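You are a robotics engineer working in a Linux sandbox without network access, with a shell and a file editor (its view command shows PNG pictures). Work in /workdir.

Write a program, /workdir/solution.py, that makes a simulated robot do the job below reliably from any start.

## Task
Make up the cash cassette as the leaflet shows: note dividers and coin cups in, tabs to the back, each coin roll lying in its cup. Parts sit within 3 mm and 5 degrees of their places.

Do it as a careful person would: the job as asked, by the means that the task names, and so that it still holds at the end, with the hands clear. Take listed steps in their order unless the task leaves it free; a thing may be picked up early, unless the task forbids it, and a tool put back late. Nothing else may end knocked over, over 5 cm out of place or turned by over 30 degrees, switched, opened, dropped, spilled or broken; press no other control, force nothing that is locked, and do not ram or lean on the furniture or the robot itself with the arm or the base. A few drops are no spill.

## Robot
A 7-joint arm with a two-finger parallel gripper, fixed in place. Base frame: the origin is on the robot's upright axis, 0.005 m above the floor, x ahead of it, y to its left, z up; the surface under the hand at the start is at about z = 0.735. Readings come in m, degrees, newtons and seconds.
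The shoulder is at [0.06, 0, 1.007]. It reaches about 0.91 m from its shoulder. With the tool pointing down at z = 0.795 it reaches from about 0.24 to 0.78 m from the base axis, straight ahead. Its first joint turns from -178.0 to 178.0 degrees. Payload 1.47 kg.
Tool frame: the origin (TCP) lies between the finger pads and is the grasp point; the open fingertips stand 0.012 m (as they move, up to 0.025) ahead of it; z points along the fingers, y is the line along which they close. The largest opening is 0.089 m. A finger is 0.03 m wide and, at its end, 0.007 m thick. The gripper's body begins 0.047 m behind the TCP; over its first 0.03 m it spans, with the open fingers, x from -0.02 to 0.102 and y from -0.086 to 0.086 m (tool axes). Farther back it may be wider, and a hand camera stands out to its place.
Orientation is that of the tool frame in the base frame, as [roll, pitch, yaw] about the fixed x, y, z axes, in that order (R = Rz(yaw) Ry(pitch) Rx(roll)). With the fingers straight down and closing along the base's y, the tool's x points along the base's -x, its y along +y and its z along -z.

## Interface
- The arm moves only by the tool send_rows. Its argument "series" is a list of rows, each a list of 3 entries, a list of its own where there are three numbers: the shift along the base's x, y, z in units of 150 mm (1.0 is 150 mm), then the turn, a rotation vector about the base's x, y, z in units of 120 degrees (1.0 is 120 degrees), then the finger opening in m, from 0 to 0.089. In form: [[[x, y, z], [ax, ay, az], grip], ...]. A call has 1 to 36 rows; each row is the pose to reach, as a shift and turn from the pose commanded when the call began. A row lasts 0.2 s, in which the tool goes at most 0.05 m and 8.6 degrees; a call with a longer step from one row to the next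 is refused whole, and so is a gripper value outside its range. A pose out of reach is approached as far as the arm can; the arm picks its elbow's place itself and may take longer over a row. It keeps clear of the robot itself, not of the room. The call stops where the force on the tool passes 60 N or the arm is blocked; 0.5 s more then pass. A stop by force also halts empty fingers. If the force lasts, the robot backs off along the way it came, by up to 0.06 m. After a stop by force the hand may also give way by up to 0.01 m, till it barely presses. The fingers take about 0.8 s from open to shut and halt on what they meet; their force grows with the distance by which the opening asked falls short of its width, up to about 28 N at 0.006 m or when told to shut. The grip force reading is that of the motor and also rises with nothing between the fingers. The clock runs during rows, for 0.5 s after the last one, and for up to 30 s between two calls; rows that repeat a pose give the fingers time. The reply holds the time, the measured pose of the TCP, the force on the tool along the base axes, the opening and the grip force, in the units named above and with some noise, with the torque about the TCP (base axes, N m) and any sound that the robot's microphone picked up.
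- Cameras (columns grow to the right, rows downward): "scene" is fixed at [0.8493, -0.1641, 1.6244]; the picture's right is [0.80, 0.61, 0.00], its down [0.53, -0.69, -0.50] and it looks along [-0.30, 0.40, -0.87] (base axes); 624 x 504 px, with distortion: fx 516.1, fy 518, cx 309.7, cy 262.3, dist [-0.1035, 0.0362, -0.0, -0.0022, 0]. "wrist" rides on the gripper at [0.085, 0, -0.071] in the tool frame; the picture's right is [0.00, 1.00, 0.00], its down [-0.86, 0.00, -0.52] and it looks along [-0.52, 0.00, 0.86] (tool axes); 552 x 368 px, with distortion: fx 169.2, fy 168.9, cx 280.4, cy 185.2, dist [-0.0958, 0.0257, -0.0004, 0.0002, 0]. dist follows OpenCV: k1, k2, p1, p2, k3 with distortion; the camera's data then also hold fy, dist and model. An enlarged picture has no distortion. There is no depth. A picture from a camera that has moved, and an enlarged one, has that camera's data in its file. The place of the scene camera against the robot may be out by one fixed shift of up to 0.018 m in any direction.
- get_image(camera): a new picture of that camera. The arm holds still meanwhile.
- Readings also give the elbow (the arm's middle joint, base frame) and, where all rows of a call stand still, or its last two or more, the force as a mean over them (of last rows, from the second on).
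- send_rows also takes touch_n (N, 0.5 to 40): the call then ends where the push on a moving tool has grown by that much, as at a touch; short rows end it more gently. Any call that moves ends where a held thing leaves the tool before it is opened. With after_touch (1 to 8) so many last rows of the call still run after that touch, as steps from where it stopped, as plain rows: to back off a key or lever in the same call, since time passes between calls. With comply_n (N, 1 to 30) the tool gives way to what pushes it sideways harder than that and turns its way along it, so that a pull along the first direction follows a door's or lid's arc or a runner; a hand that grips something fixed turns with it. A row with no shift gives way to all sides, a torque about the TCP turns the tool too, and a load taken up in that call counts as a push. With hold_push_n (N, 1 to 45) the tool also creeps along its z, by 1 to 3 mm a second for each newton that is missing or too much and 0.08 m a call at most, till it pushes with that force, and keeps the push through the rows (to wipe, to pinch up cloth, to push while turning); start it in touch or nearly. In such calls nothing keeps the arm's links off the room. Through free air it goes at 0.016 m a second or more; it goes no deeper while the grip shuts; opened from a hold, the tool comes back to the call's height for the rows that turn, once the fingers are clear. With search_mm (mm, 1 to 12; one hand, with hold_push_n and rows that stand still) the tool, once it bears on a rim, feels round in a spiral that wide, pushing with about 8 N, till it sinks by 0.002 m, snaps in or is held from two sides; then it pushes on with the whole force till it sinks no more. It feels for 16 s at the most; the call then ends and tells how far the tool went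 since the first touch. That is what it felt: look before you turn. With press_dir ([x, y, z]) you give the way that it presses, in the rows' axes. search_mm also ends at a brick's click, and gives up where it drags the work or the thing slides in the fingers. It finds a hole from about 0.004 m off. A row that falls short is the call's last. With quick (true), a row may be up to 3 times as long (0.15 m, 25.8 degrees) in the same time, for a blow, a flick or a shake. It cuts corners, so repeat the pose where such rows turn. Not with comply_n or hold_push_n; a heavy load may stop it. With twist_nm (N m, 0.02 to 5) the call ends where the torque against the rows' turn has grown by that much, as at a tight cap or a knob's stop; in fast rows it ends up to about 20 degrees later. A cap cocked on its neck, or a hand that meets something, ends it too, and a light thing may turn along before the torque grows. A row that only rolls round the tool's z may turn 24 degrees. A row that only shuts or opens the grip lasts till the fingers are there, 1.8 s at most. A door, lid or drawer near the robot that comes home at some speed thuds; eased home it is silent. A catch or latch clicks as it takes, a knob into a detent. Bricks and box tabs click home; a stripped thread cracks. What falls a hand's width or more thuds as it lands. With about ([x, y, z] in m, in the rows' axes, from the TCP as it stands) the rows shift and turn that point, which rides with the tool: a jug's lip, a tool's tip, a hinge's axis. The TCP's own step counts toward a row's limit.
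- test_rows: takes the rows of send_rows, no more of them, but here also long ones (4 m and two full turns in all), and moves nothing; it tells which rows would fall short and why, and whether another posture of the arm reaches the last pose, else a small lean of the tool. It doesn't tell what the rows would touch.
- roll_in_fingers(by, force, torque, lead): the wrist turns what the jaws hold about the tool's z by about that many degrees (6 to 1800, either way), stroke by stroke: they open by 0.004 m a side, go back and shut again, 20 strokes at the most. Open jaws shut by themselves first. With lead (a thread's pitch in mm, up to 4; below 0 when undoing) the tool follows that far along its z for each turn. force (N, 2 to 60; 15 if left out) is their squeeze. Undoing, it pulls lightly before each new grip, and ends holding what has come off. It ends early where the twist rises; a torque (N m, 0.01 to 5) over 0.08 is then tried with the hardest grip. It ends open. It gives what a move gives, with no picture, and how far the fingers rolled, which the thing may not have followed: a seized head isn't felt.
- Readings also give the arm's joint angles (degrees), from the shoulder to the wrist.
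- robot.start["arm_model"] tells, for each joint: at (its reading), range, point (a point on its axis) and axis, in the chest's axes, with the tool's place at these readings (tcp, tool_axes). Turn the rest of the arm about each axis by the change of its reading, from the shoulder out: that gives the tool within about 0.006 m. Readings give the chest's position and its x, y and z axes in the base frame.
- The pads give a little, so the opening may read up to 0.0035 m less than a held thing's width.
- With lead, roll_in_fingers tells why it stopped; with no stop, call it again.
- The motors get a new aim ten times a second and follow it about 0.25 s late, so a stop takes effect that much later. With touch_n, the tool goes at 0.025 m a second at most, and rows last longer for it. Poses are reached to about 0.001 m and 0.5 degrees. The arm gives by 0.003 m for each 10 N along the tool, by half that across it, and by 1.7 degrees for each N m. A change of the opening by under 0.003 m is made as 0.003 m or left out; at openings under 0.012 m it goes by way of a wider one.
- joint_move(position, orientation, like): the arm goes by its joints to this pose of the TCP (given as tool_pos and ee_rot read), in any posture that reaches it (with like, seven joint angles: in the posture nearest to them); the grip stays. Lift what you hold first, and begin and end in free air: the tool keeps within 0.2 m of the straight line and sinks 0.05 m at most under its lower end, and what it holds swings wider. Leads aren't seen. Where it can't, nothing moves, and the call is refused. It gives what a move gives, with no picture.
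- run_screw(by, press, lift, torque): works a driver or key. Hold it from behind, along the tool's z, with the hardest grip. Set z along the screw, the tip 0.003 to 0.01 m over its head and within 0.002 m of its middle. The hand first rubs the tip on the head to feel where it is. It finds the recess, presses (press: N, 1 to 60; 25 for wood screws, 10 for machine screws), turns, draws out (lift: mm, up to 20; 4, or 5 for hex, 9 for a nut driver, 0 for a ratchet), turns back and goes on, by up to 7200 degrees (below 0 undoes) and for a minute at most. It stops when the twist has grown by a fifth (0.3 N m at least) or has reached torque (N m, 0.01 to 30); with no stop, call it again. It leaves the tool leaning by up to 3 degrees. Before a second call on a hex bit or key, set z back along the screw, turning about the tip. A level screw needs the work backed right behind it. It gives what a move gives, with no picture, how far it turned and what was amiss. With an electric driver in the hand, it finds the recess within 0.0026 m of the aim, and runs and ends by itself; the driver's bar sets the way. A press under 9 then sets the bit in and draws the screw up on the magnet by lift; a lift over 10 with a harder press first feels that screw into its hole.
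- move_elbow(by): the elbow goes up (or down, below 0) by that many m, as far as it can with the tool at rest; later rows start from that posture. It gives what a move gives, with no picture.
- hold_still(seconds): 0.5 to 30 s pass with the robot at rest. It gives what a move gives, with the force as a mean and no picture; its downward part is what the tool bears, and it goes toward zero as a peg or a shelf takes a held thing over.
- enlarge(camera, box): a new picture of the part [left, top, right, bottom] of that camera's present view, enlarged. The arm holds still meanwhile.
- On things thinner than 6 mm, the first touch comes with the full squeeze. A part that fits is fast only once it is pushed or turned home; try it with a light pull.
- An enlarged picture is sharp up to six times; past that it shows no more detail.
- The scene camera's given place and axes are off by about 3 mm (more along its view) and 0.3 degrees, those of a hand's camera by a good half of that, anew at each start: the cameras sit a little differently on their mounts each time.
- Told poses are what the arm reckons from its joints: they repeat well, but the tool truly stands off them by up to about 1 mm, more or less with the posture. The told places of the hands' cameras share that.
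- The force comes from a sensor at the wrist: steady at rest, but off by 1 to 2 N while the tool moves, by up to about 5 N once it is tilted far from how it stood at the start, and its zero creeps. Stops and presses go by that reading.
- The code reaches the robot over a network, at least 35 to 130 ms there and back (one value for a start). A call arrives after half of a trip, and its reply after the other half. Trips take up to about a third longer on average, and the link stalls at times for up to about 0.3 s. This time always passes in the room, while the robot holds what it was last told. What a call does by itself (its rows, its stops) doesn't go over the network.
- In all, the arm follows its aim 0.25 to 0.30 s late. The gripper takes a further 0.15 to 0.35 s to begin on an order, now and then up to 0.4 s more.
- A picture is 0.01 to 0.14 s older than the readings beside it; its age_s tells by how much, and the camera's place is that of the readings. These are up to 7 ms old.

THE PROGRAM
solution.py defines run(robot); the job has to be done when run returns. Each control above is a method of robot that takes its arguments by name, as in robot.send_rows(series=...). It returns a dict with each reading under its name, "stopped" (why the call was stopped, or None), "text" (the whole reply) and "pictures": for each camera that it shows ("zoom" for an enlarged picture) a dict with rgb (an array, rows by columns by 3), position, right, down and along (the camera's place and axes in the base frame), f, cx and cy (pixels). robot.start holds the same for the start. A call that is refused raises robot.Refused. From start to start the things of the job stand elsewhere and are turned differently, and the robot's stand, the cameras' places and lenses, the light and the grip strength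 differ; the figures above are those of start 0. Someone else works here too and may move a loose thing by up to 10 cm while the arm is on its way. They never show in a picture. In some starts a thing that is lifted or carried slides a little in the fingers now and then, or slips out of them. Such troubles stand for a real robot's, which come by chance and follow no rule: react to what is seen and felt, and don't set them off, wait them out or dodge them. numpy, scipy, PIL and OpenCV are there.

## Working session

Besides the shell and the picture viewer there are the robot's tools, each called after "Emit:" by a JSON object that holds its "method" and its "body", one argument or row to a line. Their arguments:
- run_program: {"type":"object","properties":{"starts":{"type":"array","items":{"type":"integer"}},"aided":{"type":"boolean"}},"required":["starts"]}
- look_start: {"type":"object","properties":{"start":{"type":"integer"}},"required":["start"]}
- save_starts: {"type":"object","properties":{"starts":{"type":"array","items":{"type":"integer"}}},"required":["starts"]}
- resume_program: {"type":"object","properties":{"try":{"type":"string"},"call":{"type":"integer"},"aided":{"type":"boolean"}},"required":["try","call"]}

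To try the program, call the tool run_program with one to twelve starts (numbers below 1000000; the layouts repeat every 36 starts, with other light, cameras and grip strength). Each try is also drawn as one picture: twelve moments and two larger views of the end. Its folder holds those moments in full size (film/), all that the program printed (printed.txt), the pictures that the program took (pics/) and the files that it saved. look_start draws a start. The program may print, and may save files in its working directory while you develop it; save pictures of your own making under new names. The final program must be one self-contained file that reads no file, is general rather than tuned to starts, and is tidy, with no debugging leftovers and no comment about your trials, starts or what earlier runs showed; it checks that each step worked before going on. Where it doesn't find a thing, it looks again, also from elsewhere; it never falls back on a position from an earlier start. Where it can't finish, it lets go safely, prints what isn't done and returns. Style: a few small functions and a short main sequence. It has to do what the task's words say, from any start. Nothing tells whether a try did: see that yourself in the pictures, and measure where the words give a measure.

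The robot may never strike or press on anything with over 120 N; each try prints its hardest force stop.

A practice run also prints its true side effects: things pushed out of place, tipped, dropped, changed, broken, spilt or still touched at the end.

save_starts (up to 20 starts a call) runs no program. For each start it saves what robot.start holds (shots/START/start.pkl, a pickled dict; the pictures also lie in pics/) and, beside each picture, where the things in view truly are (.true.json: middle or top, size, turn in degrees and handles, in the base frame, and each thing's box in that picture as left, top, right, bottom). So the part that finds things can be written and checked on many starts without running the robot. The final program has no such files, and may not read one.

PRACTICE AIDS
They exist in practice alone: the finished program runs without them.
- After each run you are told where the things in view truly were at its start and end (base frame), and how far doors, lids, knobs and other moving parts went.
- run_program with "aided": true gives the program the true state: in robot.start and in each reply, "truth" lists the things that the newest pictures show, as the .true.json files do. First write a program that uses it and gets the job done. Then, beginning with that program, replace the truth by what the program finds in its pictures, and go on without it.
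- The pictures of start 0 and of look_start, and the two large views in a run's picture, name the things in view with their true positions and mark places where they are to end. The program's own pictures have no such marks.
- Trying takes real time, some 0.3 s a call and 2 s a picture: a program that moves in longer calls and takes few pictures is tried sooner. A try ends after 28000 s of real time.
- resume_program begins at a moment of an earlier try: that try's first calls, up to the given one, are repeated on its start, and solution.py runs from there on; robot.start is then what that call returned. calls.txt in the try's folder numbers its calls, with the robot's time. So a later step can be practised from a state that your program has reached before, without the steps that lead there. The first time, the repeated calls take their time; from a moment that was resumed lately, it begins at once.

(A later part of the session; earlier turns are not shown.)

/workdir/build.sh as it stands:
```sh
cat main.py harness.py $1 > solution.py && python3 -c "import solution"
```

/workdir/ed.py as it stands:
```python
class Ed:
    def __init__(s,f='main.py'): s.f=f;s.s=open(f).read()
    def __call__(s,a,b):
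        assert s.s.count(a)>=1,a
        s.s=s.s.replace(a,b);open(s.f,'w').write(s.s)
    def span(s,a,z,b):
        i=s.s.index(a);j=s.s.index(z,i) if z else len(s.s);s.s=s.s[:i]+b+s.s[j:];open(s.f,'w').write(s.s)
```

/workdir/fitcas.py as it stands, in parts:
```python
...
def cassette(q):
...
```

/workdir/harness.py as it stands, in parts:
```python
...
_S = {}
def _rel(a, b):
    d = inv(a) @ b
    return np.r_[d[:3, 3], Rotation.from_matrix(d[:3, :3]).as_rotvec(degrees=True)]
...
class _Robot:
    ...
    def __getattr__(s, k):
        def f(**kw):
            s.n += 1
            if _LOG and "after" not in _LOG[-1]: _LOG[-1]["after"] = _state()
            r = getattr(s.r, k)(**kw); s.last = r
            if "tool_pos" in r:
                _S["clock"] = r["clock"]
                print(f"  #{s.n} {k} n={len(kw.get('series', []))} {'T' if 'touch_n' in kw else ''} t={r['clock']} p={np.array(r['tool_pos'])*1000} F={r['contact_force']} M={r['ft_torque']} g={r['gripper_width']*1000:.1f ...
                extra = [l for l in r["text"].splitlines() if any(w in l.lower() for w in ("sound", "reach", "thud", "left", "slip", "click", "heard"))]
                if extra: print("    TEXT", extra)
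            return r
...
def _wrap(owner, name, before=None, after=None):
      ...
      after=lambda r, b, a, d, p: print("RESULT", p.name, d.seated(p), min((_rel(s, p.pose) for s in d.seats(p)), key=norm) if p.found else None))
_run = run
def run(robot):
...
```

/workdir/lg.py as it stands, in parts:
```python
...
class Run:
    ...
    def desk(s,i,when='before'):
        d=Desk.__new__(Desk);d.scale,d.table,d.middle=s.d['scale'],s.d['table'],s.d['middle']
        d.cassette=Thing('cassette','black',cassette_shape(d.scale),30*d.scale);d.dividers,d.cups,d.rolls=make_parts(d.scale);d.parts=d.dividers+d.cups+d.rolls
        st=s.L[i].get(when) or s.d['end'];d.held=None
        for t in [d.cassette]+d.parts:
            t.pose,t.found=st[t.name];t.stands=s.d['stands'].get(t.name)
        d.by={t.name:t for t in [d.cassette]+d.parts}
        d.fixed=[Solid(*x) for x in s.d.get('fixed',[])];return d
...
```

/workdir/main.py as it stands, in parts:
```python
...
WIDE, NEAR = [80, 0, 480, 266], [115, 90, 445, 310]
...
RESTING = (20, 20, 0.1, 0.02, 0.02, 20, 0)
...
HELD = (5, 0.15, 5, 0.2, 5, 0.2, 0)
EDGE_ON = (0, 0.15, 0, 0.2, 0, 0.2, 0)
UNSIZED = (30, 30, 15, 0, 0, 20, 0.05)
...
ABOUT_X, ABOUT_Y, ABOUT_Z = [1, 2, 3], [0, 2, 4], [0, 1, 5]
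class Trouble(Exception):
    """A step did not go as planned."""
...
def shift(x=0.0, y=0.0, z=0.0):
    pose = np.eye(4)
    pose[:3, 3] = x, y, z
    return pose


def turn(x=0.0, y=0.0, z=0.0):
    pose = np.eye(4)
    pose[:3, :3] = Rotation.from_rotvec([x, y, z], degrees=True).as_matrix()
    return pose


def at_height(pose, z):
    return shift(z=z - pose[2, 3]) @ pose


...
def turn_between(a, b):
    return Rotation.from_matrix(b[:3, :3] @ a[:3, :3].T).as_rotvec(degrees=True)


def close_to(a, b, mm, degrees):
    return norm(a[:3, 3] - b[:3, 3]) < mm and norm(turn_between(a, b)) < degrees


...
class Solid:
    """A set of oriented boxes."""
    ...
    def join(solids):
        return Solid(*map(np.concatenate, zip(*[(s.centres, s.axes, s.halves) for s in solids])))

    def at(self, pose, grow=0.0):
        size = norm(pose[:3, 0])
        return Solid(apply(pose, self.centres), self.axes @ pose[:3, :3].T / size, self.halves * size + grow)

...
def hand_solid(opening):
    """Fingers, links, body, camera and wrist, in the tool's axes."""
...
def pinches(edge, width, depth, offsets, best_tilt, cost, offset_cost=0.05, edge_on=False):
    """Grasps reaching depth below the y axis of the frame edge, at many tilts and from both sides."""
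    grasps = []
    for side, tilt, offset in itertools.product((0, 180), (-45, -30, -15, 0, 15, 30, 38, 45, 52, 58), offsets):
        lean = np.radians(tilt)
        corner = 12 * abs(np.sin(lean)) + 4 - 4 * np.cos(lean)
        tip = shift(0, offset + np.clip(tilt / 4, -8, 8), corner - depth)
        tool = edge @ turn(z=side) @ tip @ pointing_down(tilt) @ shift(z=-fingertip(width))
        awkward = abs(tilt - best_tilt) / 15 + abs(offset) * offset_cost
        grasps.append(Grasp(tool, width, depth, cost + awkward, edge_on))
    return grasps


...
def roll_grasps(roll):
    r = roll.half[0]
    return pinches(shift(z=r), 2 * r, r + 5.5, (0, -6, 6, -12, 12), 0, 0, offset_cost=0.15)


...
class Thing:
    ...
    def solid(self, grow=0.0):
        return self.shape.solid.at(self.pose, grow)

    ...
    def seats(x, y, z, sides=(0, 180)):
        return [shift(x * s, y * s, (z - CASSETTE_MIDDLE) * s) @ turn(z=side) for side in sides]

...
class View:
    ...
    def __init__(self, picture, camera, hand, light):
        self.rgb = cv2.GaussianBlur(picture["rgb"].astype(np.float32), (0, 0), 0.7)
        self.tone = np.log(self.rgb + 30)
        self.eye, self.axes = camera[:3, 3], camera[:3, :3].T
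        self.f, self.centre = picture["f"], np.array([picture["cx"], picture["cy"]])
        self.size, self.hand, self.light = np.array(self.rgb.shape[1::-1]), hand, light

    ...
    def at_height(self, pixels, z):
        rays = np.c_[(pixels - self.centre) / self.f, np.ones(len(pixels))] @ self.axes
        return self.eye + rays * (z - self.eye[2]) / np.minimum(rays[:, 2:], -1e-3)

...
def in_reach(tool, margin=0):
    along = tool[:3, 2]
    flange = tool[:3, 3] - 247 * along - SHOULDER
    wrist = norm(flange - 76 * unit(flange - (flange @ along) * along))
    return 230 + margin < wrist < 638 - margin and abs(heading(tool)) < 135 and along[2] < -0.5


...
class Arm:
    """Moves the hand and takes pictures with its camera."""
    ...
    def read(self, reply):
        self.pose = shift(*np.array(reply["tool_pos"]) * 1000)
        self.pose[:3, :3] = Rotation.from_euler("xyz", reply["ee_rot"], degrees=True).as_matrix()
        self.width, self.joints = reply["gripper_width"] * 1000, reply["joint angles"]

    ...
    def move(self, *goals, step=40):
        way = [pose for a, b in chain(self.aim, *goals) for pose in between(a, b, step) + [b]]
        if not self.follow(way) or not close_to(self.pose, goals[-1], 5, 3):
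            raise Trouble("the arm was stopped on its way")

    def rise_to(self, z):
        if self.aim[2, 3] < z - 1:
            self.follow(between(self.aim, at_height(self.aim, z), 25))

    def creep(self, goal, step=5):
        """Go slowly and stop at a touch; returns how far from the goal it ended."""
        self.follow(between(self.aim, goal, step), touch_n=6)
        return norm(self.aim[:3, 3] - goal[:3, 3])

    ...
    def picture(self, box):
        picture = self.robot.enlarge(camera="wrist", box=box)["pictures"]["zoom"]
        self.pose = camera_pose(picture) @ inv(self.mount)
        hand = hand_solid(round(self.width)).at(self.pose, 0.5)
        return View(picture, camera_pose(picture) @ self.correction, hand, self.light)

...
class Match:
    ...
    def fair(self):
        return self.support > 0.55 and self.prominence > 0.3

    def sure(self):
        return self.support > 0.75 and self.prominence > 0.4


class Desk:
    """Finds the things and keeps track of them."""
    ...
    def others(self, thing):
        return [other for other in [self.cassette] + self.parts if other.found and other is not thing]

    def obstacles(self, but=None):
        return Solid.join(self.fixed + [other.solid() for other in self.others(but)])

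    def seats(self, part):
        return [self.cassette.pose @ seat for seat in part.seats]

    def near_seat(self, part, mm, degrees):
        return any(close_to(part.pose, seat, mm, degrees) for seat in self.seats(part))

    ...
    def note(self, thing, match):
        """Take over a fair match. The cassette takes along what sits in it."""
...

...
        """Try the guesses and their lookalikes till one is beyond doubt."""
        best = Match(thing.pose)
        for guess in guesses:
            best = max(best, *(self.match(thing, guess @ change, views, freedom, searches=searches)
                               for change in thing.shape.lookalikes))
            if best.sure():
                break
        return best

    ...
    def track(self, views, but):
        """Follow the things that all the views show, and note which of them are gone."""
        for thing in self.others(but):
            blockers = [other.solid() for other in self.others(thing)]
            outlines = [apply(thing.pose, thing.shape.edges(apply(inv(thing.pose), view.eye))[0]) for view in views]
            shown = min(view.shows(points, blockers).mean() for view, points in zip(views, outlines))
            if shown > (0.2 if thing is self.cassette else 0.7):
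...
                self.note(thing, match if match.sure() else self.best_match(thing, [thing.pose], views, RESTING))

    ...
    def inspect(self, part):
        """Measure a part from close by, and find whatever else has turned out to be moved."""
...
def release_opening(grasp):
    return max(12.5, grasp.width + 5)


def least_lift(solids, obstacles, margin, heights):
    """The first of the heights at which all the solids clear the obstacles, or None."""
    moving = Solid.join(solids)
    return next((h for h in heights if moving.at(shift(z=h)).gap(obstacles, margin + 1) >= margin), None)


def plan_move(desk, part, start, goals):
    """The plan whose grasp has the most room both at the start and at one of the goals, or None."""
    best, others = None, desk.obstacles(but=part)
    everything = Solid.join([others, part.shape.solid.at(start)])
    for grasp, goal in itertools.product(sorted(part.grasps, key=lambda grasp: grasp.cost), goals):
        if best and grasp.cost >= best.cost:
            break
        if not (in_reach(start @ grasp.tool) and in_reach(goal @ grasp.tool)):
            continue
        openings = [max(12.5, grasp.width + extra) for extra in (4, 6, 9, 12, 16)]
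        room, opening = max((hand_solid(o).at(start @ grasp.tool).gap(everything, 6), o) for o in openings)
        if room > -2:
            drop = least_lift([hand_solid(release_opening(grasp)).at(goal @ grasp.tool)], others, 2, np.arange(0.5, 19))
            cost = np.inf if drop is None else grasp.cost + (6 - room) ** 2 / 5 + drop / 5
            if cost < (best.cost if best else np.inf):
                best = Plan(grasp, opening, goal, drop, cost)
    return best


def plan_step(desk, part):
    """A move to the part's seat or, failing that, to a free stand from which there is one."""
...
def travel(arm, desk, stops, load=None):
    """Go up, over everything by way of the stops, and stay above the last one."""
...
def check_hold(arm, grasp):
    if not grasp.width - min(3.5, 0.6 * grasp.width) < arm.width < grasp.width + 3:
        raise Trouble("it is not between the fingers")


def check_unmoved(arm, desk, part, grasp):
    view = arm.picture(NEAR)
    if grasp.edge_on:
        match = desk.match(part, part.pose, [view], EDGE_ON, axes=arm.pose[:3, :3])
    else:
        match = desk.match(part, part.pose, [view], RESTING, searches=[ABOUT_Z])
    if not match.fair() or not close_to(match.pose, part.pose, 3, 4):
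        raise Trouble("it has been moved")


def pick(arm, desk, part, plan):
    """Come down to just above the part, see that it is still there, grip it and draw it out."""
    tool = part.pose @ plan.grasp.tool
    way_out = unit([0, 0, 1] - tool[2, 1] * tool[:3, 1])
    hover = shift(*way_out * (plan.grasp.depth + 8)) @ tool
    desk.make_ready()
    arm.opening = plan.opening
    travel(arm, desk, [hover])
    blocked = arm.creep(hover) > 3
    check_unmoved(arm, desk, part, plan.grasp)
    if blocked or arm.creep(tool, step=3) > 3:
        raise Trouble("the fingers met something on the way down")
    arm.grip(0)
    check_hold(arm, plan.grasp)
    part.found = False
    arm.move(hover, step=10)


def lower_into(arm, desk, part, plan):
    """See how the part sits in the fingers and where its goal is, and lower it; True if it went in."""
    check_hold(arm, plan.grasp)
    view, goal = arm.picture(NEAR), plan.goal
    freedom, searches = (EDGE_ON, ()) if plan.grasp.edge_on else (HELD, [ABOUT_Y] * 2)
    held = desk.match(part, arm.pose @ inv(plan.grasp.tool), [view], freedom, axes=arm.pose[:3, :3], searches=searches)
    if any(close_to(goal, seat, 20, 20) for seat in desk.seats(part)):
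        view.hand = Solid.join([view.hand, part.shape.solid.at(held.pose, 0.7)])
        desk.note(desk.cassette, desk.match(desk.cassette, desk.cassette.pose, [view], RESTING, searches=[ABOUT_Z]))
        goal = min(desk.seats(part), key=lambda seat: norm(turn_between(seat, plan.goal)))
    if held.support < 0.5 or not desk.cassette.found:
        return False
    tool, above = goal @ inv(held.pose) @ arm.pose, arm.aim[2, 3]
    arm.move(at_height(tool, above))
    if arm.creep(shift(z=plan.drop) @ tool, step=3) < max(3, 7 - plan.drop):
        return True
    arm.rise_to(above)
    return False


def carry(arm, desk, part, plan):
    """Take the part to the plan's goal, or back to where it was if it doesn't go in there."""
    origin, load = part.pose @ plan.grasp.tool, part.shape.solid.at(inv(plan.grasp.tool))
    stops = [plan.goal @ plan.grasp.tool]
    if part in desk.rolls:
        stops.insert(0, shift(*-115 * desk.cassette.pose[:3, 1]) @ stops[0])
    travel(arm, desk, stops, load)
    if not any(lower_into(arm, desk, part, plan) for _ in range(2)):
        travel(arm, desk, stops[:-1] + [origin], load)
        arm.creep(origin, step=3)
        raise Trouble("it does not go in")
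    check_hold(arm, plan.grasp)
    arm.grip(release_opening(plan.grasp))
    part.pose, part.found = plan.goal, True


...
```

```bash
cd /workdir && python3 - <<'E'
from ed import Ed
rep=Ed()
rep("        self.tone = np.log(self.rgb + 30)\n","        self.tone = np.log(self.rgb + 30)\n        self.tone += 0.8 * (self.tone - self.tone.mean(2, keepdims=True))\n")
rep("and along[2] < -0.5","and along[2] < -0.35")
rep("(-45, -30, -15, 0, 15, 30, 38, 45, 52, 58)","(-45, -30, -15, 0, 15, 30, 38, 45, 52, 58, 66)")
rep('''    def best_match(self''','''    def rematch(self, thing, pose, views, freedom=RESTING, search=ABOUT_Z, **options):
        """The better of a match right at this pose and one a little way off."""
        return max(self.match(thing, pose, views, freedom, searches=[search] * count, **options) for count in (0, 2))

    def best_match(self''')
rep('''                match = self.match(thing, thing.pose, views, RESTING, searches=[ABOUT_Z])
                self.note(thing, match if match.sure() else self.best_match(thing, [thing.pose], views, RESTING))''',
'''                match = self.match(thing, thing.pose, views, RESTING)
                self.note(thing, match if match.sure() else self.rematch(thing, thing.pose, views))''')
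rep("def best_match(self, thing, guesses, views, freedom, searches=(ABOUT_Z, ABOUT_Z)):","def best_match(self, thing, guesses, views, freedom):")
rep("views, freedom, searches=searches)\n                               for change","views, freedom, searches=[ABOUT_Z] * 2)\n                               for change")
rep("        for thing in self.others(but):\n","        for thing in [self.cassette] + [part for part in self.parts if part.found and not self.near_seat(part, 25, 20)]:\n            if thing is but or not thing.found:\n                continue\n")
rep("    return max(12.5, grasp.width + 5)","    return max(12.5, grasp.width + 3.4)")
rep('''            drop = least_lift([hand_solid(release_opening(grasp)).at(goal @ grasp.tool)], others, 2, np.arange(0.5, 19))''',
'''            drop = least_lift([hand_solid(release_opening(grasp)).at(goal @ grasp.tool)], others, 1, drops)''')
rep('''    everything = Solid.join([others, part.shape.solid.at(start)])
''','''    everything = Solid.join([others, part.shape.solid.at(start)])
    drops = np.arange(0.5, 26 if part in desk.rolls else 7)
''')
rep('''    r = roll.half[0]
    return pinches(shift(z=r), 2 * r, r + 5.5, (0, -6, 6, -12, 12), 0, 0, offset_cost=0.15)''','''    """By the sides, or by the ends if it is short enough."""
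    r, end = roll.half[:2]
    grasps = pinches(shift(z=r), 2 * r, r + 5.5, (0, -6, 6, -12, 12), 0, 0, offset_cost=0.3)
    return grasps + (pinches(shift(z=r) @ turn(z=90), 2 * end, r + 4, (0,), 0, 8) if end < 41 else [])''')
rep("openings = [max(12.5, grasp.width + extra) for extra in (4, 6, 9, 12, 16)]","openings = np.clip(grasp.width + np.array([4, 6, 9, 12, 16]), 12.5, 89)")
rep.span("def check_unmoved","def pick",'''def check_unmoved(arm, desk, part, grasp):
    views = [arm.picture(NEAR)]
    if grasp.edge_on:
        match = desk.match(part, part.pose, views, ACROSS, axes=arm.pose[:3, :3])
    else:
        match = desk.rematch(part, part.pose, views)
    if not (match.prominence > 0.2 if grasp.edge_on else match.fair()) or not close_to(match.pose, part.pose, 3, 4):
        raise Trouble("it has been moved")


''')
rep("EDGE_ON = ","ACROSS = ")
rep.span("def lower_into","def carry",'''def take_aim(arm, desk, part, plan):
    """See how the part sits in the fingers and where the cassette is; returns the tool's aim for the goal."""
    check_hold(arm, plan.grasp)
    view, goal, pose = arm.picture(NEAR), plan.goal, arm.pose @ inv(plan.grasp.tool)
    if plan.grasp.edge_on or part in desk.rolls:
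        pose = desk.match(part, pose, [view], ACROSS, axes=arm.pose[:3, :3]).pose
    else:
        pose = desk.rematch(part, pose, [view], HELD, ABOUT_Y, axes=arm.pose[:3, :3]).pose
    if any(close_to(goal, seat, 20, 20) for seat in desk.seats(part)):
        view.hand = Solid.join([view.hand, part.shape.solid.at(pose, 0.7)])
        desk.note(desk.cassette, desk.rematch(desk.cassette, desk.cassette.pose, [view]))
        goal = min(desk.seats(part), key=lambda seat: norm(turn_between(seat, plan.goal)))
    return goal @ inv(pose) @ arm.aim


def lower(arm, aim, slack):
    """Go down, and on after a touch that only guides the part; True if it got within slack of the aim."""
    for _ in range(3):
        before, short = arm.aim[2, 3] - aim[2, 3], arm.creep(at_height(arm.aim, aim[2, 3]), step=2.5)
        if short < slack or before - short < 1:
            break
    return short < slack


def lower_into(arm, desk, part, plan):
    aim, above = take_aim(arm, desk, part, plan), arm.aim[2, 3]
    if not desk.cassette.found:
        return False
    arm.move(at_height(aim, above))
    if lower(arm, shift(z=plan.drop) @ aim, max(3, 7 - plan.drop)):
        return True
    arm.rise_to(above)
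    return False


''')
rep('''    travel(arm, desk, stops, load)
    if not any''','''    travel(arm, desk, stops, load)
    entry = least_lift([part.shape.solid.at(plan.goal)], desk.obstacles(), 3, range(0, 90, 2)) or 0
    arm.creep(shift(z=max(entry, plan.drop) + 5) @ stops[-1])
    if not any''')
rep=Ed('harness.py')
rep("_run = run",'''_wrap(Arm, "follow", after=lambda r, b, arm, *a, **k: r and print(f"        err {np.r_[arm.pose[:3,3]-arm.aim[:3,3], turn_between(arm.aim, arm.pose)]}"))
def _truth(arm, word): return [(t["name"], t["centre"], t["yaw"], t["tilt"]) for t in arm.robot.last.get("truth") or [] if word in t["name"]]
_run = run''')
E
cat > x1.py <<'E'
def _exp(robot):
    arm = Arm(robot); desk = Desk(arm); part = desk.dividers[0]; _S["part"] = part.name
    desk.inspect(part); plan = plan_step(desk, part); slot = part.pose
    _wrap(Arm, "grip", after=lambda r, b, arm, o: _S.update(at=arm.pose))
    pick(arm, desk, part, plan); origin = _S["at"]
    load = part.shape.solid.at(inv(plan.grasp.tool))
    travel(arm, desk, [plan.goal @ plan.grasp.tool], load)
    aim = take_aim(arm, desk, part, plan); above = arm.aim[2, 3]; C = desk.cassette.pose[:3, :3]
    for dy, pitch in ((0, 0), (2, 0), (-2, 0), (0, 2), (0, -2), (3.5, 0), (-3.5, 0), (-3, 3.5), (3, -3.5), (6, 0), (-6, 0)):
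        a = shift(*C @ [0, dy, 0]) @ shift(*aim[:3, 3]) @ turn(*C[:, 0] * pitch) @ shift(*-aim[:3, 3]) @ aim
        arm.move(at_height(a, above)); M0 = np.array(robot.last["ft_torque"])
        ok = lower(arm, shift(z=0.5) @ a, 3); short = arm.pose[2, 3] - a[2, 3]; M = (np.array(robot.last["ft_torque"]) - M0) @ C * 1000
        arm.rise_to(above); arm.picture(NEAR)
        print("EXP", dy, pitch, ok, round(short, 1), M, [t for t in _truth(arm, "divider") if t[1][2] > 0.81], np.round(arm.pose @ inv(plan.grasp.tool))[:3, 3])
    travel(arm, desk, [origin], load)
    for dx in (0, 0.5, -0.5, 1, -1, 2):
        a = shift(*slot[:3, 0] * dx) @ origin
        arm.move(shift(z=20) @ a); arm.move(shift(z=20) @ a @ inv(arm.pose) @ arm.aim)
        ok = lower(arm, a, 3); print("EXP rack", dx, ok, _rel(slot, arm.pose @ inv(origin) @ slot))
        if not ok:
            r = robot.send_rows(series=[[[0, 0, 0], [0, 0, 0], 0]] * 5, hold_push_n=5, search_mm=3, press_dir=[0, 0, -1])
            arm.read(r); arm.aim = arm.pose
            print("EXP search", _rel(slot, arm.pose @ inv(origin) @ slot), r["stopped"], r["text"][:200].replace("\n", " "))
        arm.rise_to(a[2, 3] + 20)
    arm.picture(NEAR); print("EXP", _truth(arm, "divider"))
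_run = _exp
E
sh build.sh x1.py
```

```text
(no output)
```

Emit:
{"method": "run_program", "body": {
  "starts": [43,44],
  "aided": true
}}

```text
start 43: the program ran to its end; ended at 187 s after 96 calls; force stops 0; side effects: cash divider0 is still touched; picture: runs/011_start43/film.png
truly, at the start (base frame, m): cash cassette middle [0.48, 0.482, 0.777], turned -33.0 degrees; two euro coin cup middle [0.277, 0.665, 0.773], turned -29.0 degrees; two euro coin roll middle [0.362, 0.338, 0.761], turned -37.0 degrees; one euro coin cup middle [0.649, 0.251, 0.773], turned -36.0 degrees; one euro coin roll middle [0.49, 0.228, 0.76], turned -49.0 degrees; fifty cent coin cup middle [0.812, 0.358, 0.773], turned -27.0 degrees; fifty cent coin roll middle [0.2, 0.427, 0.76], turned -33.0 degrees; twenty cent coin cup middle [0.086, 0.548, 0.773], turned -45.0 degrees; twenty cent coin roll middle [0.444, 0.27, 0.759], turned -42.0 degrees; ten cent coin cup middle [0.227, 0.722, 0.773], turned -37.0 degrees; ten cent coin roll middle [0.537, 0.183, 0.758], turned -32.0 degrees; five cent coin cup middle [0.201, 0.552, 0.773], turned -31.0 degrees; five cent coin roll middle [0.318, 0.37, 0.759], turned -39.0 degrees; two cent coin cup middle [0.723, 0.361, 0.773], turned -32.0 degrees; two cent coin roll middle [0.397, 0.299, 0.757], turned -29.0 degrees; one cent coin cup middle [0.715, 0.188, 0.773], turned -36.0 degrees
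truly, at the end (base frame, m): cash cassette middle [0.48, 0.482, 0.777], turned -33.0 degrees; two euro coin cup middle [0.277, 0.665, 0.773], turned -29.0 degrees; two euro coin roll middle [0.362, 0.338, 0.761], turned -37.0 degrees; one euro coin cup middle [0.649, 0.251, 0.773], turned -36.0 degrees; one euro coin roll middle [0.49, 0.228, 0.76], turned -49.0 degrees; fifty cent coin cup middle [0.812, 0.358, 0.773], turned -27.0 degrees; fifty cent coin roll middle [0.2, 0.427, 0.76], turned -33.0 degrees; twenty cent coin cup middle [0.086, 0.548, 0.773], turned -45.0 degrees; twenty cent coin roll middle [0.444, 0.27, 0.759], turned -42.0 degrees; ten cent coin cup middle [0.227, 0.722, 0.773], turned -37.0 degrees; ten cent coin roll middle [0.537, 0.183, 0.758], turned -32.0 degrees; five cent coin cup middle [0.201, 0.552, 0.773], turned -31.0 degrees; five cent coin roll middle [0.318, 0.37, 0.759], turned -39.0 degrees; two cent coin cup middle [0.723, 0.361, 0.773], turned -32.0 degrees; two cent coin roll middle [0.397, 0.299, 0.757], turned -29.0 degrees; one cent coin cup middle [0.715, 0.188, 0.773], turned -36.0 degrees

start 44: the program ran to its end; ended at 189 s after 116 calls; force stops 0; side effects: cash divider0 is still touched; picture: runs/011_start44/film.png
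truly, at the start (base frame, m): cash cassette middle [0.626, 0.281, 0.77], turned -52.0 degrees; two euro coin cup middle [0.507, 0.525, 0.766], turned -63.0 degrees; two euro coin roll middle [0.481, 0.223, 0.756], turned -74.0 degrees; one euro coin cup middle [0.67, -0.009, 0.766], turned -58.0 degrees; one euro coin roll middle [0.55, 0.043, 0.755], turned -35.0 degrees; fifty cent coin cup middle [0.859, 0.013, 0.766], turned -52.0 degrees; fifty cent coin roll middle [0.329, 0.329, 0.755], turned -61.0 degrees; twenty cent coin cup middle [0.299, 0.511, 0.766], turned -81.0 degrees; twenty cent coin roll middle [0.542, 0.113, 0.754], turned -55.0 degrees; ten cent coin cup middle [0.448, 0.633, 0.766], turned -83.0 degrees; ten cent coin roll middle [0.581, -0.004, 0.753], turned -61.0 degrees; five cent coin cup middle [0.319, 0.396, 0.766], turned -58.0 degrees; five cent coin roll middle [0.406, 0.229, 0.754], turned -53.0 degrees; two cent coin cup middle [0.838, 0.09, 0.766], turned -68.0 degrees; two cent coin roll middle [0.476, 0.13, 0.752], turned -57.0 degrees; one cent coin cup middle [0.68, -0.113, 0.766], turned -41.0 degrees
truly, at the end (base frame, m): cash cassette middle [0.623, 0.28, 0.77], turned -51.0 degrees; two euro coin cup middle [0.507, 0.525, 0.766], turned -63.0 degrees; two euro coin roll middle [0.481, 0.223, 0.756], turned -74.0 degrees; one euro coin cup middle [0.67, -0.009, 0.766], turned -58.0 degrees; one euro coin roll middle [0.55, 0.043, 0.755], turned -35.0 degrees; fifty cent coin cup middle [0.859, 0.013, 0.766], turned -52.0 degrees; fifty cent coin roll middle [0.329, 0.329, 0.755], turned -61.0 degrees; twenty cent coin cup middle [0.299, 0.511, 0.766], turned -81.0 degrees; twenty cent coin roll middle [0.542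, 0.113, 0.754], turned -55.0 degrees; ten cent coin cup middle [0.448, 0.633, 0.766], turned -83.0 degrees; ten cent coin roll middle [0.581, -0.004, 0.753], turned -61.0 degrees; five cent coin cup middle [0.319, 0.396, 0.766], turned -58.0 degrees; five cent coin roll middle [0.406, 0.229, 0.754], turned -53.0 degrees; two cent coin cup middle [0.838, 0.09, 0.766], turned -68.0 degrees; two cent coin roll middle [0.476, 0.13, 0.752], turned -57.0 degrees; one cent coin cup middle [0.68, -0.113, 0.766], turned -41.0 degrees
```

```bash
cd /workdir && for s in 43 44; do grep -E "EXP|CRASH|Error" runs/011_start$s/printed.txt | cut -c1-260; done; grep -E "^  #(2[3-9]|3[0-9]|4[0-4]) send|err" runs/011_start44/printed.txt | sed -n '/#23 /,/#44 /p' | cut -c1-100
```

```text
EXP 0 0 True 1.1 [ -8.4 -41.6  -0. ] [] [422. 594. 859.]
EXP 2 0 False 52.1 [ 49.9  -2.9 -30. ] [] [424. 596. 859.]
EXP -2 0 True 0.4 [-30.6 -44.3  40. ] [] [420. 592. 858.]
EXP 0 2 False 55.5 [ 49.8 -39.  -20. ] [] [422. 595. 857.]
EXP 0 -2 True 4.9 [-235.9  -60.3   90. ] [] [420. 593. 858.]
EXP 3.5 0 False 56.8 [16.7 11.   0. ] [] [422. 597. 857.]
EXP -3.5 0 False 5.8 [ -22.5 -110.9   -0. ] [] [419. 591. 858.]
EXP -3 3.5 False 54.2 [13.9 -2.8 10. ] [] [421. 594. 858.]
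EXP 3 -3.5 False 5.5 [-11.3 -55.4  20. ] [] [422. 595. 857.]
EXP 6 0 False 56.9 [ 10.9 -52.7 -10. ] [] [425. 600. 857.]
EXP -6 0 True 5.8 [102.5 -28.    0. ] [] [418. 589. 858.]
EXP rack 0 False [-0.1  0.9  6.6  0.5 -0.1 -0.2]
EXP search [ 1.2  1.1  6.   0.3 -0.3  0.4] None clock: 183.7 tool_pos: [0.7432, 0.1108, 0.829] ee_rot: [-179.0, -29.6, 56.9] contact_force: [5.3, 2.1, 4.8] mean force: [-0.41, -0.77, 4.6] ft_torque: [0.05, -0.15, -0.06] gripper_width: 0.0044 grippe
CRASH Traceback (most recent call last):
EXP 0 0 True 1.7 [-51.6 -99.2  20. ] [] [609. 395. 845.]
EXP 2 0 False 45.4 [-32.4 -25.5   0. ] [] [610. 397. 844.]
EXP -2 0 True 1.2 [ -12.  -129.8   40. ] [] [607. 395. 845.]
EXP 0 2 False 46.5 [-26.3 -17.6 -10. ] [] [610. 397. 844.]
EXP 0 -2 True 0.4 [-33.2 -75.5  60. ] [] [608. 396. 845.]
EXP 3.5 0 False 47.5 [57.9 -6.9  0. ] [] [611. 398. 844.]
EXP -3.5 0 True 3.1 [139.5 -32.2   0. ] [] [606. 393. 845.]
EXP -3 3.5 False 43.7 [20.2  9.7 10. ] [] [607. 394. 845.]
EXP 3 -3.5 False 48.1 [-20.2  -9.7 -10. ] [] [610. 396. 845.]
EXP 6 0 False 47.6 [ 39.5 -30.6 -20. ] [] [613. 400. 845.]
EXP -6 0 True 1.9 [134.2   9.9  30. ] [] [603. 392. 844.]
EXP rack 0 True [-0.3  0.4  0.5 -0.2  0.1 -0. ]
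EXP rack 0.5 True [-0.3  0.9  0.5  0.  -0.2  0.2]
EXP rack -0.5 True [-0.9  0.3  0.6  0.1 -0.2 -0.1]
EXP rack 1 False [ 1.2 -0.3 14.1 -0.1  0.  -0.1]
EXP search [ 0.5 -0.1  0.2  0.7  1.6 -0.4] stopped in row 5: it sank and bears again, or is held from two sides; the commanded pose is now the measured one clock: 168.8 tool_pos: [0.7405, -0.1569, 0.8141] ee_rot: [178.6, -29.9, 36.2] contact_force: [-0.1, -0.8
EXP rack -1 True [-0.9  0.1  0.5 -0.1 -0.3  0. ]
EXP rack 2 False [ 2.   0.3 13.8  0.2  0.  -0.1]
EXP search [-0.3  0.4  0.7 -0.5  0.1 -0. ] stopped in row 5: it sank and bears again, or is held from two sides; the commanded pose is now the measured one clock: 187.8 tool_pos: [0.7406, -0.159, 0.8144] ee_rot: [-179.6, -31.1, 35.7] contact_force: [0.3, -0.2,
EXP []
  #23 send_rows n=4  t=48.4 p=[ 740.8 -158.8  878.3] F=[-0.5, 0.0, -0.3] M=[-0.01, -0.07, -0.01] g=4
        err [-0.2  0.1 -0.2 -0.1  0.   0.1]
  #24 send_rows n=20  t=53.8 p=[612.6 364.  878.4] F=[-0.3, -0.4, -0.1] M=[0.03, -0.04, 0.01] g=4.1 
  #25 send_rows n=2  t=54.8 p=[605.  391.  878.6] F=[-0.7, 0.3, -0.4] M=[-0.05, -0.09, -0.04] g=4.1 
        err [-0.3 -0.5  0.1 -0.  -0.   0.1]
  #27 send_rows n=2  t=56.8 p=[605.5 392.7 878.5] F=[-0.6, -0.1, -0.3] M=[0.0, -0.08, -0.01] g=4.1 q
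        err [ 0.1 -0.1 -0.  -0.1  0.   0. ]
  #28 send_rows n=20 T t=61.4 p=[605.4 392.1 828.6] F=[0.5, -1.7, -0.7] M=[-0.12, -0.07, -0.01] g=4.
  #29 send_rows n=5 T t=63.0 p=[605.6 392.3 818.5] F=[0.0, -3.0, 1.7] M=[-0.11, -0.1, 0.01] g=4.1 q=
        err [ 0.2 -0.5  1.2 -0.3 -0.1 -0. ]
  #30 send_rows n=3  t=64.2 p=[605.2 392.5 877.9] F=[0.0, -0.1, -0.2] M=[-0.03, -0.02, 0.01] g=4.1 q
        err [-0.2 -0.3 -0.6 -0.2  0.1  0. ]
  #32 send_rows n=2  t=65.4 p=[607.  394.  878.1] F=[-0.4, -0.3, -0.2] M=[0.01, -0.05, 0.0] g=4.1 q=
        err [ 0.   0.  -0.4 -0.1  0.   0. ]
  #33 send_rows n=20 T t=67.8 p=[606.5 393.3 862.3] F=[-0.4, 0.0, 0.0] M=[-0.02, -0.04, -0.01] g=4.1
  #34 send_rows n=19 T t=69.0 p=[606.4 393.2 862.2] F=[-0.9, -0.5, 0.2] M=[-0.03, -0.04, 0.0] g=4.1 
  #35 send_rows n=1  t=69.8 p=[606.5 394.7 877.7] F=[-0.4, 0.0, 0.2] M=[-0.03, -0.03, -0.01] g=4.1 q
        err [ 0.1  1.5 -0.8 -0.1  0.1 -0. ]
  #37 send_rows n=2  t=71.0 p=[604.3 392.2 878.7] F=[-0.4, 0.0, -0.3] M=[-0.02, -0.06, -0.02] g=4.1 
        err [ 0.5  0.7  0.2 -0.1  0.   0. ]
  #38 send_rows n=20 T t=75.7 p=[604.8 392.  830.1] F=[0.2, -1.6, 0.5] M=[-0.09, -0.12, -0.02] g=4.1
  #39 send_rows n=5 T t=77.3 p=[604.7 391.6 818. ] F=[0.7, -2.4, 1.2] M=[-0.13, -0.13, 0.02] g=4.1 q
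        err [ 0.9  0.1  0.7 -0.  -0.1  0. ]
  #40 send_rows n=3  t=78.5 p=[603.1 392.7 878.8] F=[-0.5, -0.3, -0.3] M=[0.01, -0.06, 0.01] g=4.1 q
        err [-0.7  1.2  0.3  0.1  0.2  0.1]
  #42 send_rows n=2  t=79.7 p=[605.8 393.4 878.3] F=[-0.3, -0.2, -0.3] M=[0.01, -0.05, 0.01] g=4.1 q
        err [ 0.4  0.6 -0.2 -0.1 -0.1 -0. ]
  #43 send_rows n=20 T t=82.3 p=[606.1 393.2 863. ] F=[-0.7, -0.6, 0.8] M=[0.01, -0.03, 0.02] g=4.1 
  #44 send_rows n=19 T t=83.5 p=[606.4 393.3 863.3] F=[-0.8, -0.4, 1.1] M=[-0.02, -0.04, 0.0] g=4.1 
```

```bash
cd /workdir && ls && cat build.sh && cat harness.py && wc -l main.py && tail -30 runs/011_start43/printed.txt
```

```text
build.sh
col.py
dev.py
ed.py
explib.py
fit2.py
fit3.py
fit4.py
fit5.py
fitcas.py
harness.py
kin.py
lg.py
main.py
main_v0.py
main_v1.py
mont.py
pics
runs
shapefit.py
shots
slide.py
sm.py
solution.py
start0
t1.py
t10.py
t2.py
t3.py
t4.py
t5.py
t6.py
t7.py
t8.py
t9.py
touch.py
tum.py
v
x1.py
cat main.py harness.py $1 > solution.py && python3 -c "import solution"


# ======================= dev harness
import pickle, time, traceback
np.set_printoptions(precision=1, suppress=True, linewidth=220)
_LOG = []
_S = {}
def _rel(a, b):
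    d = inv(a) @ b
    return np.r_[d[:3, 3], Rotation.from_matrix(d[:3, :3]).as_rotvec(degrees=True)]
def _state():
    d = _S.get("desk")
    if d is None or not hasattr(d, "parts"): return None
    return {t.name: (None if t.pose is None else t.pose.copy(), t.found) for t in [d.cassette] + d.parts}
class _Robot:
    def __init__(s, r): s.r = r; s.start = r.start; s.Refused = r.Refused; s.n = 0
    def __getattr__(s, k):
        def f(**kw):
            s.n += 1
            if _LOG and "after" not in _LOG[-1]: _LOG[-1]["after"] = _state()
            r = getattr(s.r, k)(**kw); s.last = r
            if "tool_pos" in r:
                _S["clock"] = r["clock"]
                print(f"  #{s.n} {k} n={len(kw.get('series', []))} {'T' if 'touch_n' in kw else ''} t={r['clock']} p={np.array(r['tool_pos'])*1000} F={r['contact_force']} M={r['ft_torque']} g={r['gripper_width']*1000:.1f} q={np.round(r['joint angles']).astype(int)}", r["stopped"] or "")
                extra = [l for l in r["text"].splitlines() if any(w in l.lower() for w in ("sound", "reach", "thud", "left", "slip", "click", "heard"))]
                if extra: print("    TEXT", extra)
            return r
        return f
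def _wrap(owner, name, before=None, after=None):
    old = owner[name] if isinstance(owner, dict) else getattr(owner, name)
    def new(*a, **k):
        b = before(*a, **k) if before else None
        r = old(*a, **k)
        if after: after(r, b, *a, **k)
        return r
    if isinstance(owner, dict): owner[name] = new
    else: setattr(owner, name, new)
def _pic(v, b, arm, *a):
    p = dict(arm.robot.last["pictures"]["zoom"]); p["png"] = cv2.imencode(".png", p.pop("rgb"))[1]
    d = _S.get("desk")
    _LOG.append(dict(pic=p, pose=arm.pose, aim=arm.aim, width=arm.width, corr=arm.correction, truth=arm.robot.last.get("truth"), before=_state(),
                     call=arm.robot.n, part=_S.get("part"), clock=_S.get("clock")))
    print(f"  #{arm.robot.n} PIC {len(_LOG)-1} pose-aim {np.r_[arm.pose[:3,3]-arm.aim[:3,3], turn_between(arm.aim, arm.pose)]}")
_wrap(Arm, "picture", after=_pic)
_wrap(Desk, "__init__", before=lambda d, *a: _S.update(desk=d), after=lambda r, b, d, *a: print("DESK", d.scale, d.table, d.arm.correction[:3, 3], d.arm.light.grey, d.arm.light.table, "missing", [p.name for p in d.parts if not p.found]))
def _ms(m): return f"{m.support:.2f}/{m.prominence:.2f}"
def _note(d, thing, m):
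    if not hasattr(d, "fixed"): return
    e = _rel(thing.pose, m.pose)
    if not _S.get("tracking"): print(f"      note {thing.name} {_ms(m)} {e}", "LOST" * (not m.fair()), "UNSURE" * (not m.sure()))
    elif not m.sure() or abs(e).max() > 2 or thing.name == "cassette": print(f"      track {thing.name} {_ms(m)} {e}", "LOST" * (not m.fair()))
_wrap(Desk, "note", before=_note)
def _match(m, b, d, thing, pose, views, freedom, **k):
    if len(views) == 1 and thing is not d.cassette:
        print(f"      {'hover' if thing.found else 'held'} {_ms(m)} {_rel(pose, m.pose)}"); _LOG[-1]["match"] = (thing.name, pose, m.pose)
_wrap(Desk, "match", after=_match)
_wrap(Desk, "match_tumbled", after=lambda m, b, d, p, *a: print(f"      tumbled {p.name} {_ms(m)} {_rel(d.middle, m.pose)}"))
_wrap(Desk, "examine", before=lambda d, t, g: (print(f"  EXAMINE {t.name} {_rel(d.middle, g)}"), _S.setdefault("exam", []).append((len(_LOG), t.name, g))))
_wrap(Desk, "track", before=lambda *a, **k: _S.update(tracking=1), after=lambda *a, **k: _S.update(tracking=0))
def _plan(p, b, d, part, *a, **k):
    t = p.grasp.tool
    print(f"  PLAN {part.name} at {(inv(d.middle) @ part.pose)[:3, 3]} to {(inv(d.middle) @ p.goal)[:3, 3]} tcp {t[:3, 3]} z {np.round(t[:3, 2], 2).tolist()} w {p.grasp.width:.1f} open {p.opening:.1f} drop {p.drop} cost {p.cost:.1f}")
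_wrap(globals(), "plan_step", after=_plan)
_wrap(globals(), "install", before=lambda a, d, p: (_S.update(part=p.name), print("== ", p.name, _S.get("clock"))),
      after=lambda r, b, a, d, p: print("RESULT", p.name, d.seated(p), min((_rel(s, p.pose) for s in d.seats(p)), key=norm) if p.found else None))
_wrap(Arm, "follow", after=lambda r, b, arm, *a, **k: r and print(f"        err {np.r_[arm.pose[:3,3]-arm.aim[:3,3], turn_between(arm.aim, arm.pose)]}"))
def _truth(arm, word): return [(t["name"], t["centre"], t["yaw"], t["tilt"]) for t in arm.robot.last.get("truth") or [] if word in t["name"]]
_run = run
def run(robot):
    t = time.process_time()
    try: _run(_Robot(robot))
    except Exception: print("CRASH", traceback.format_exc())
    d = _S.get("desk")
    pickle.dump(dict(log=_LOG, end=_state(), exam=_S.get("exam"), stands={p.name: p.stands for p in getattr(d, "parts", [])}, **{k: getattr(d, k, None) for k in ("scale", "table", "middle")}, light=vars(d.arm.light) if d else None, fixed=[(x.centres, x.axes, x.halves) for x in getattr(d, "fixed", [])]), open("log.pkl", "wb"))
    print("END cpu", round(time.process_time() - t), "clock", _S.get("clock"))
    print("\n" * 3000)
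1148 main.py
```

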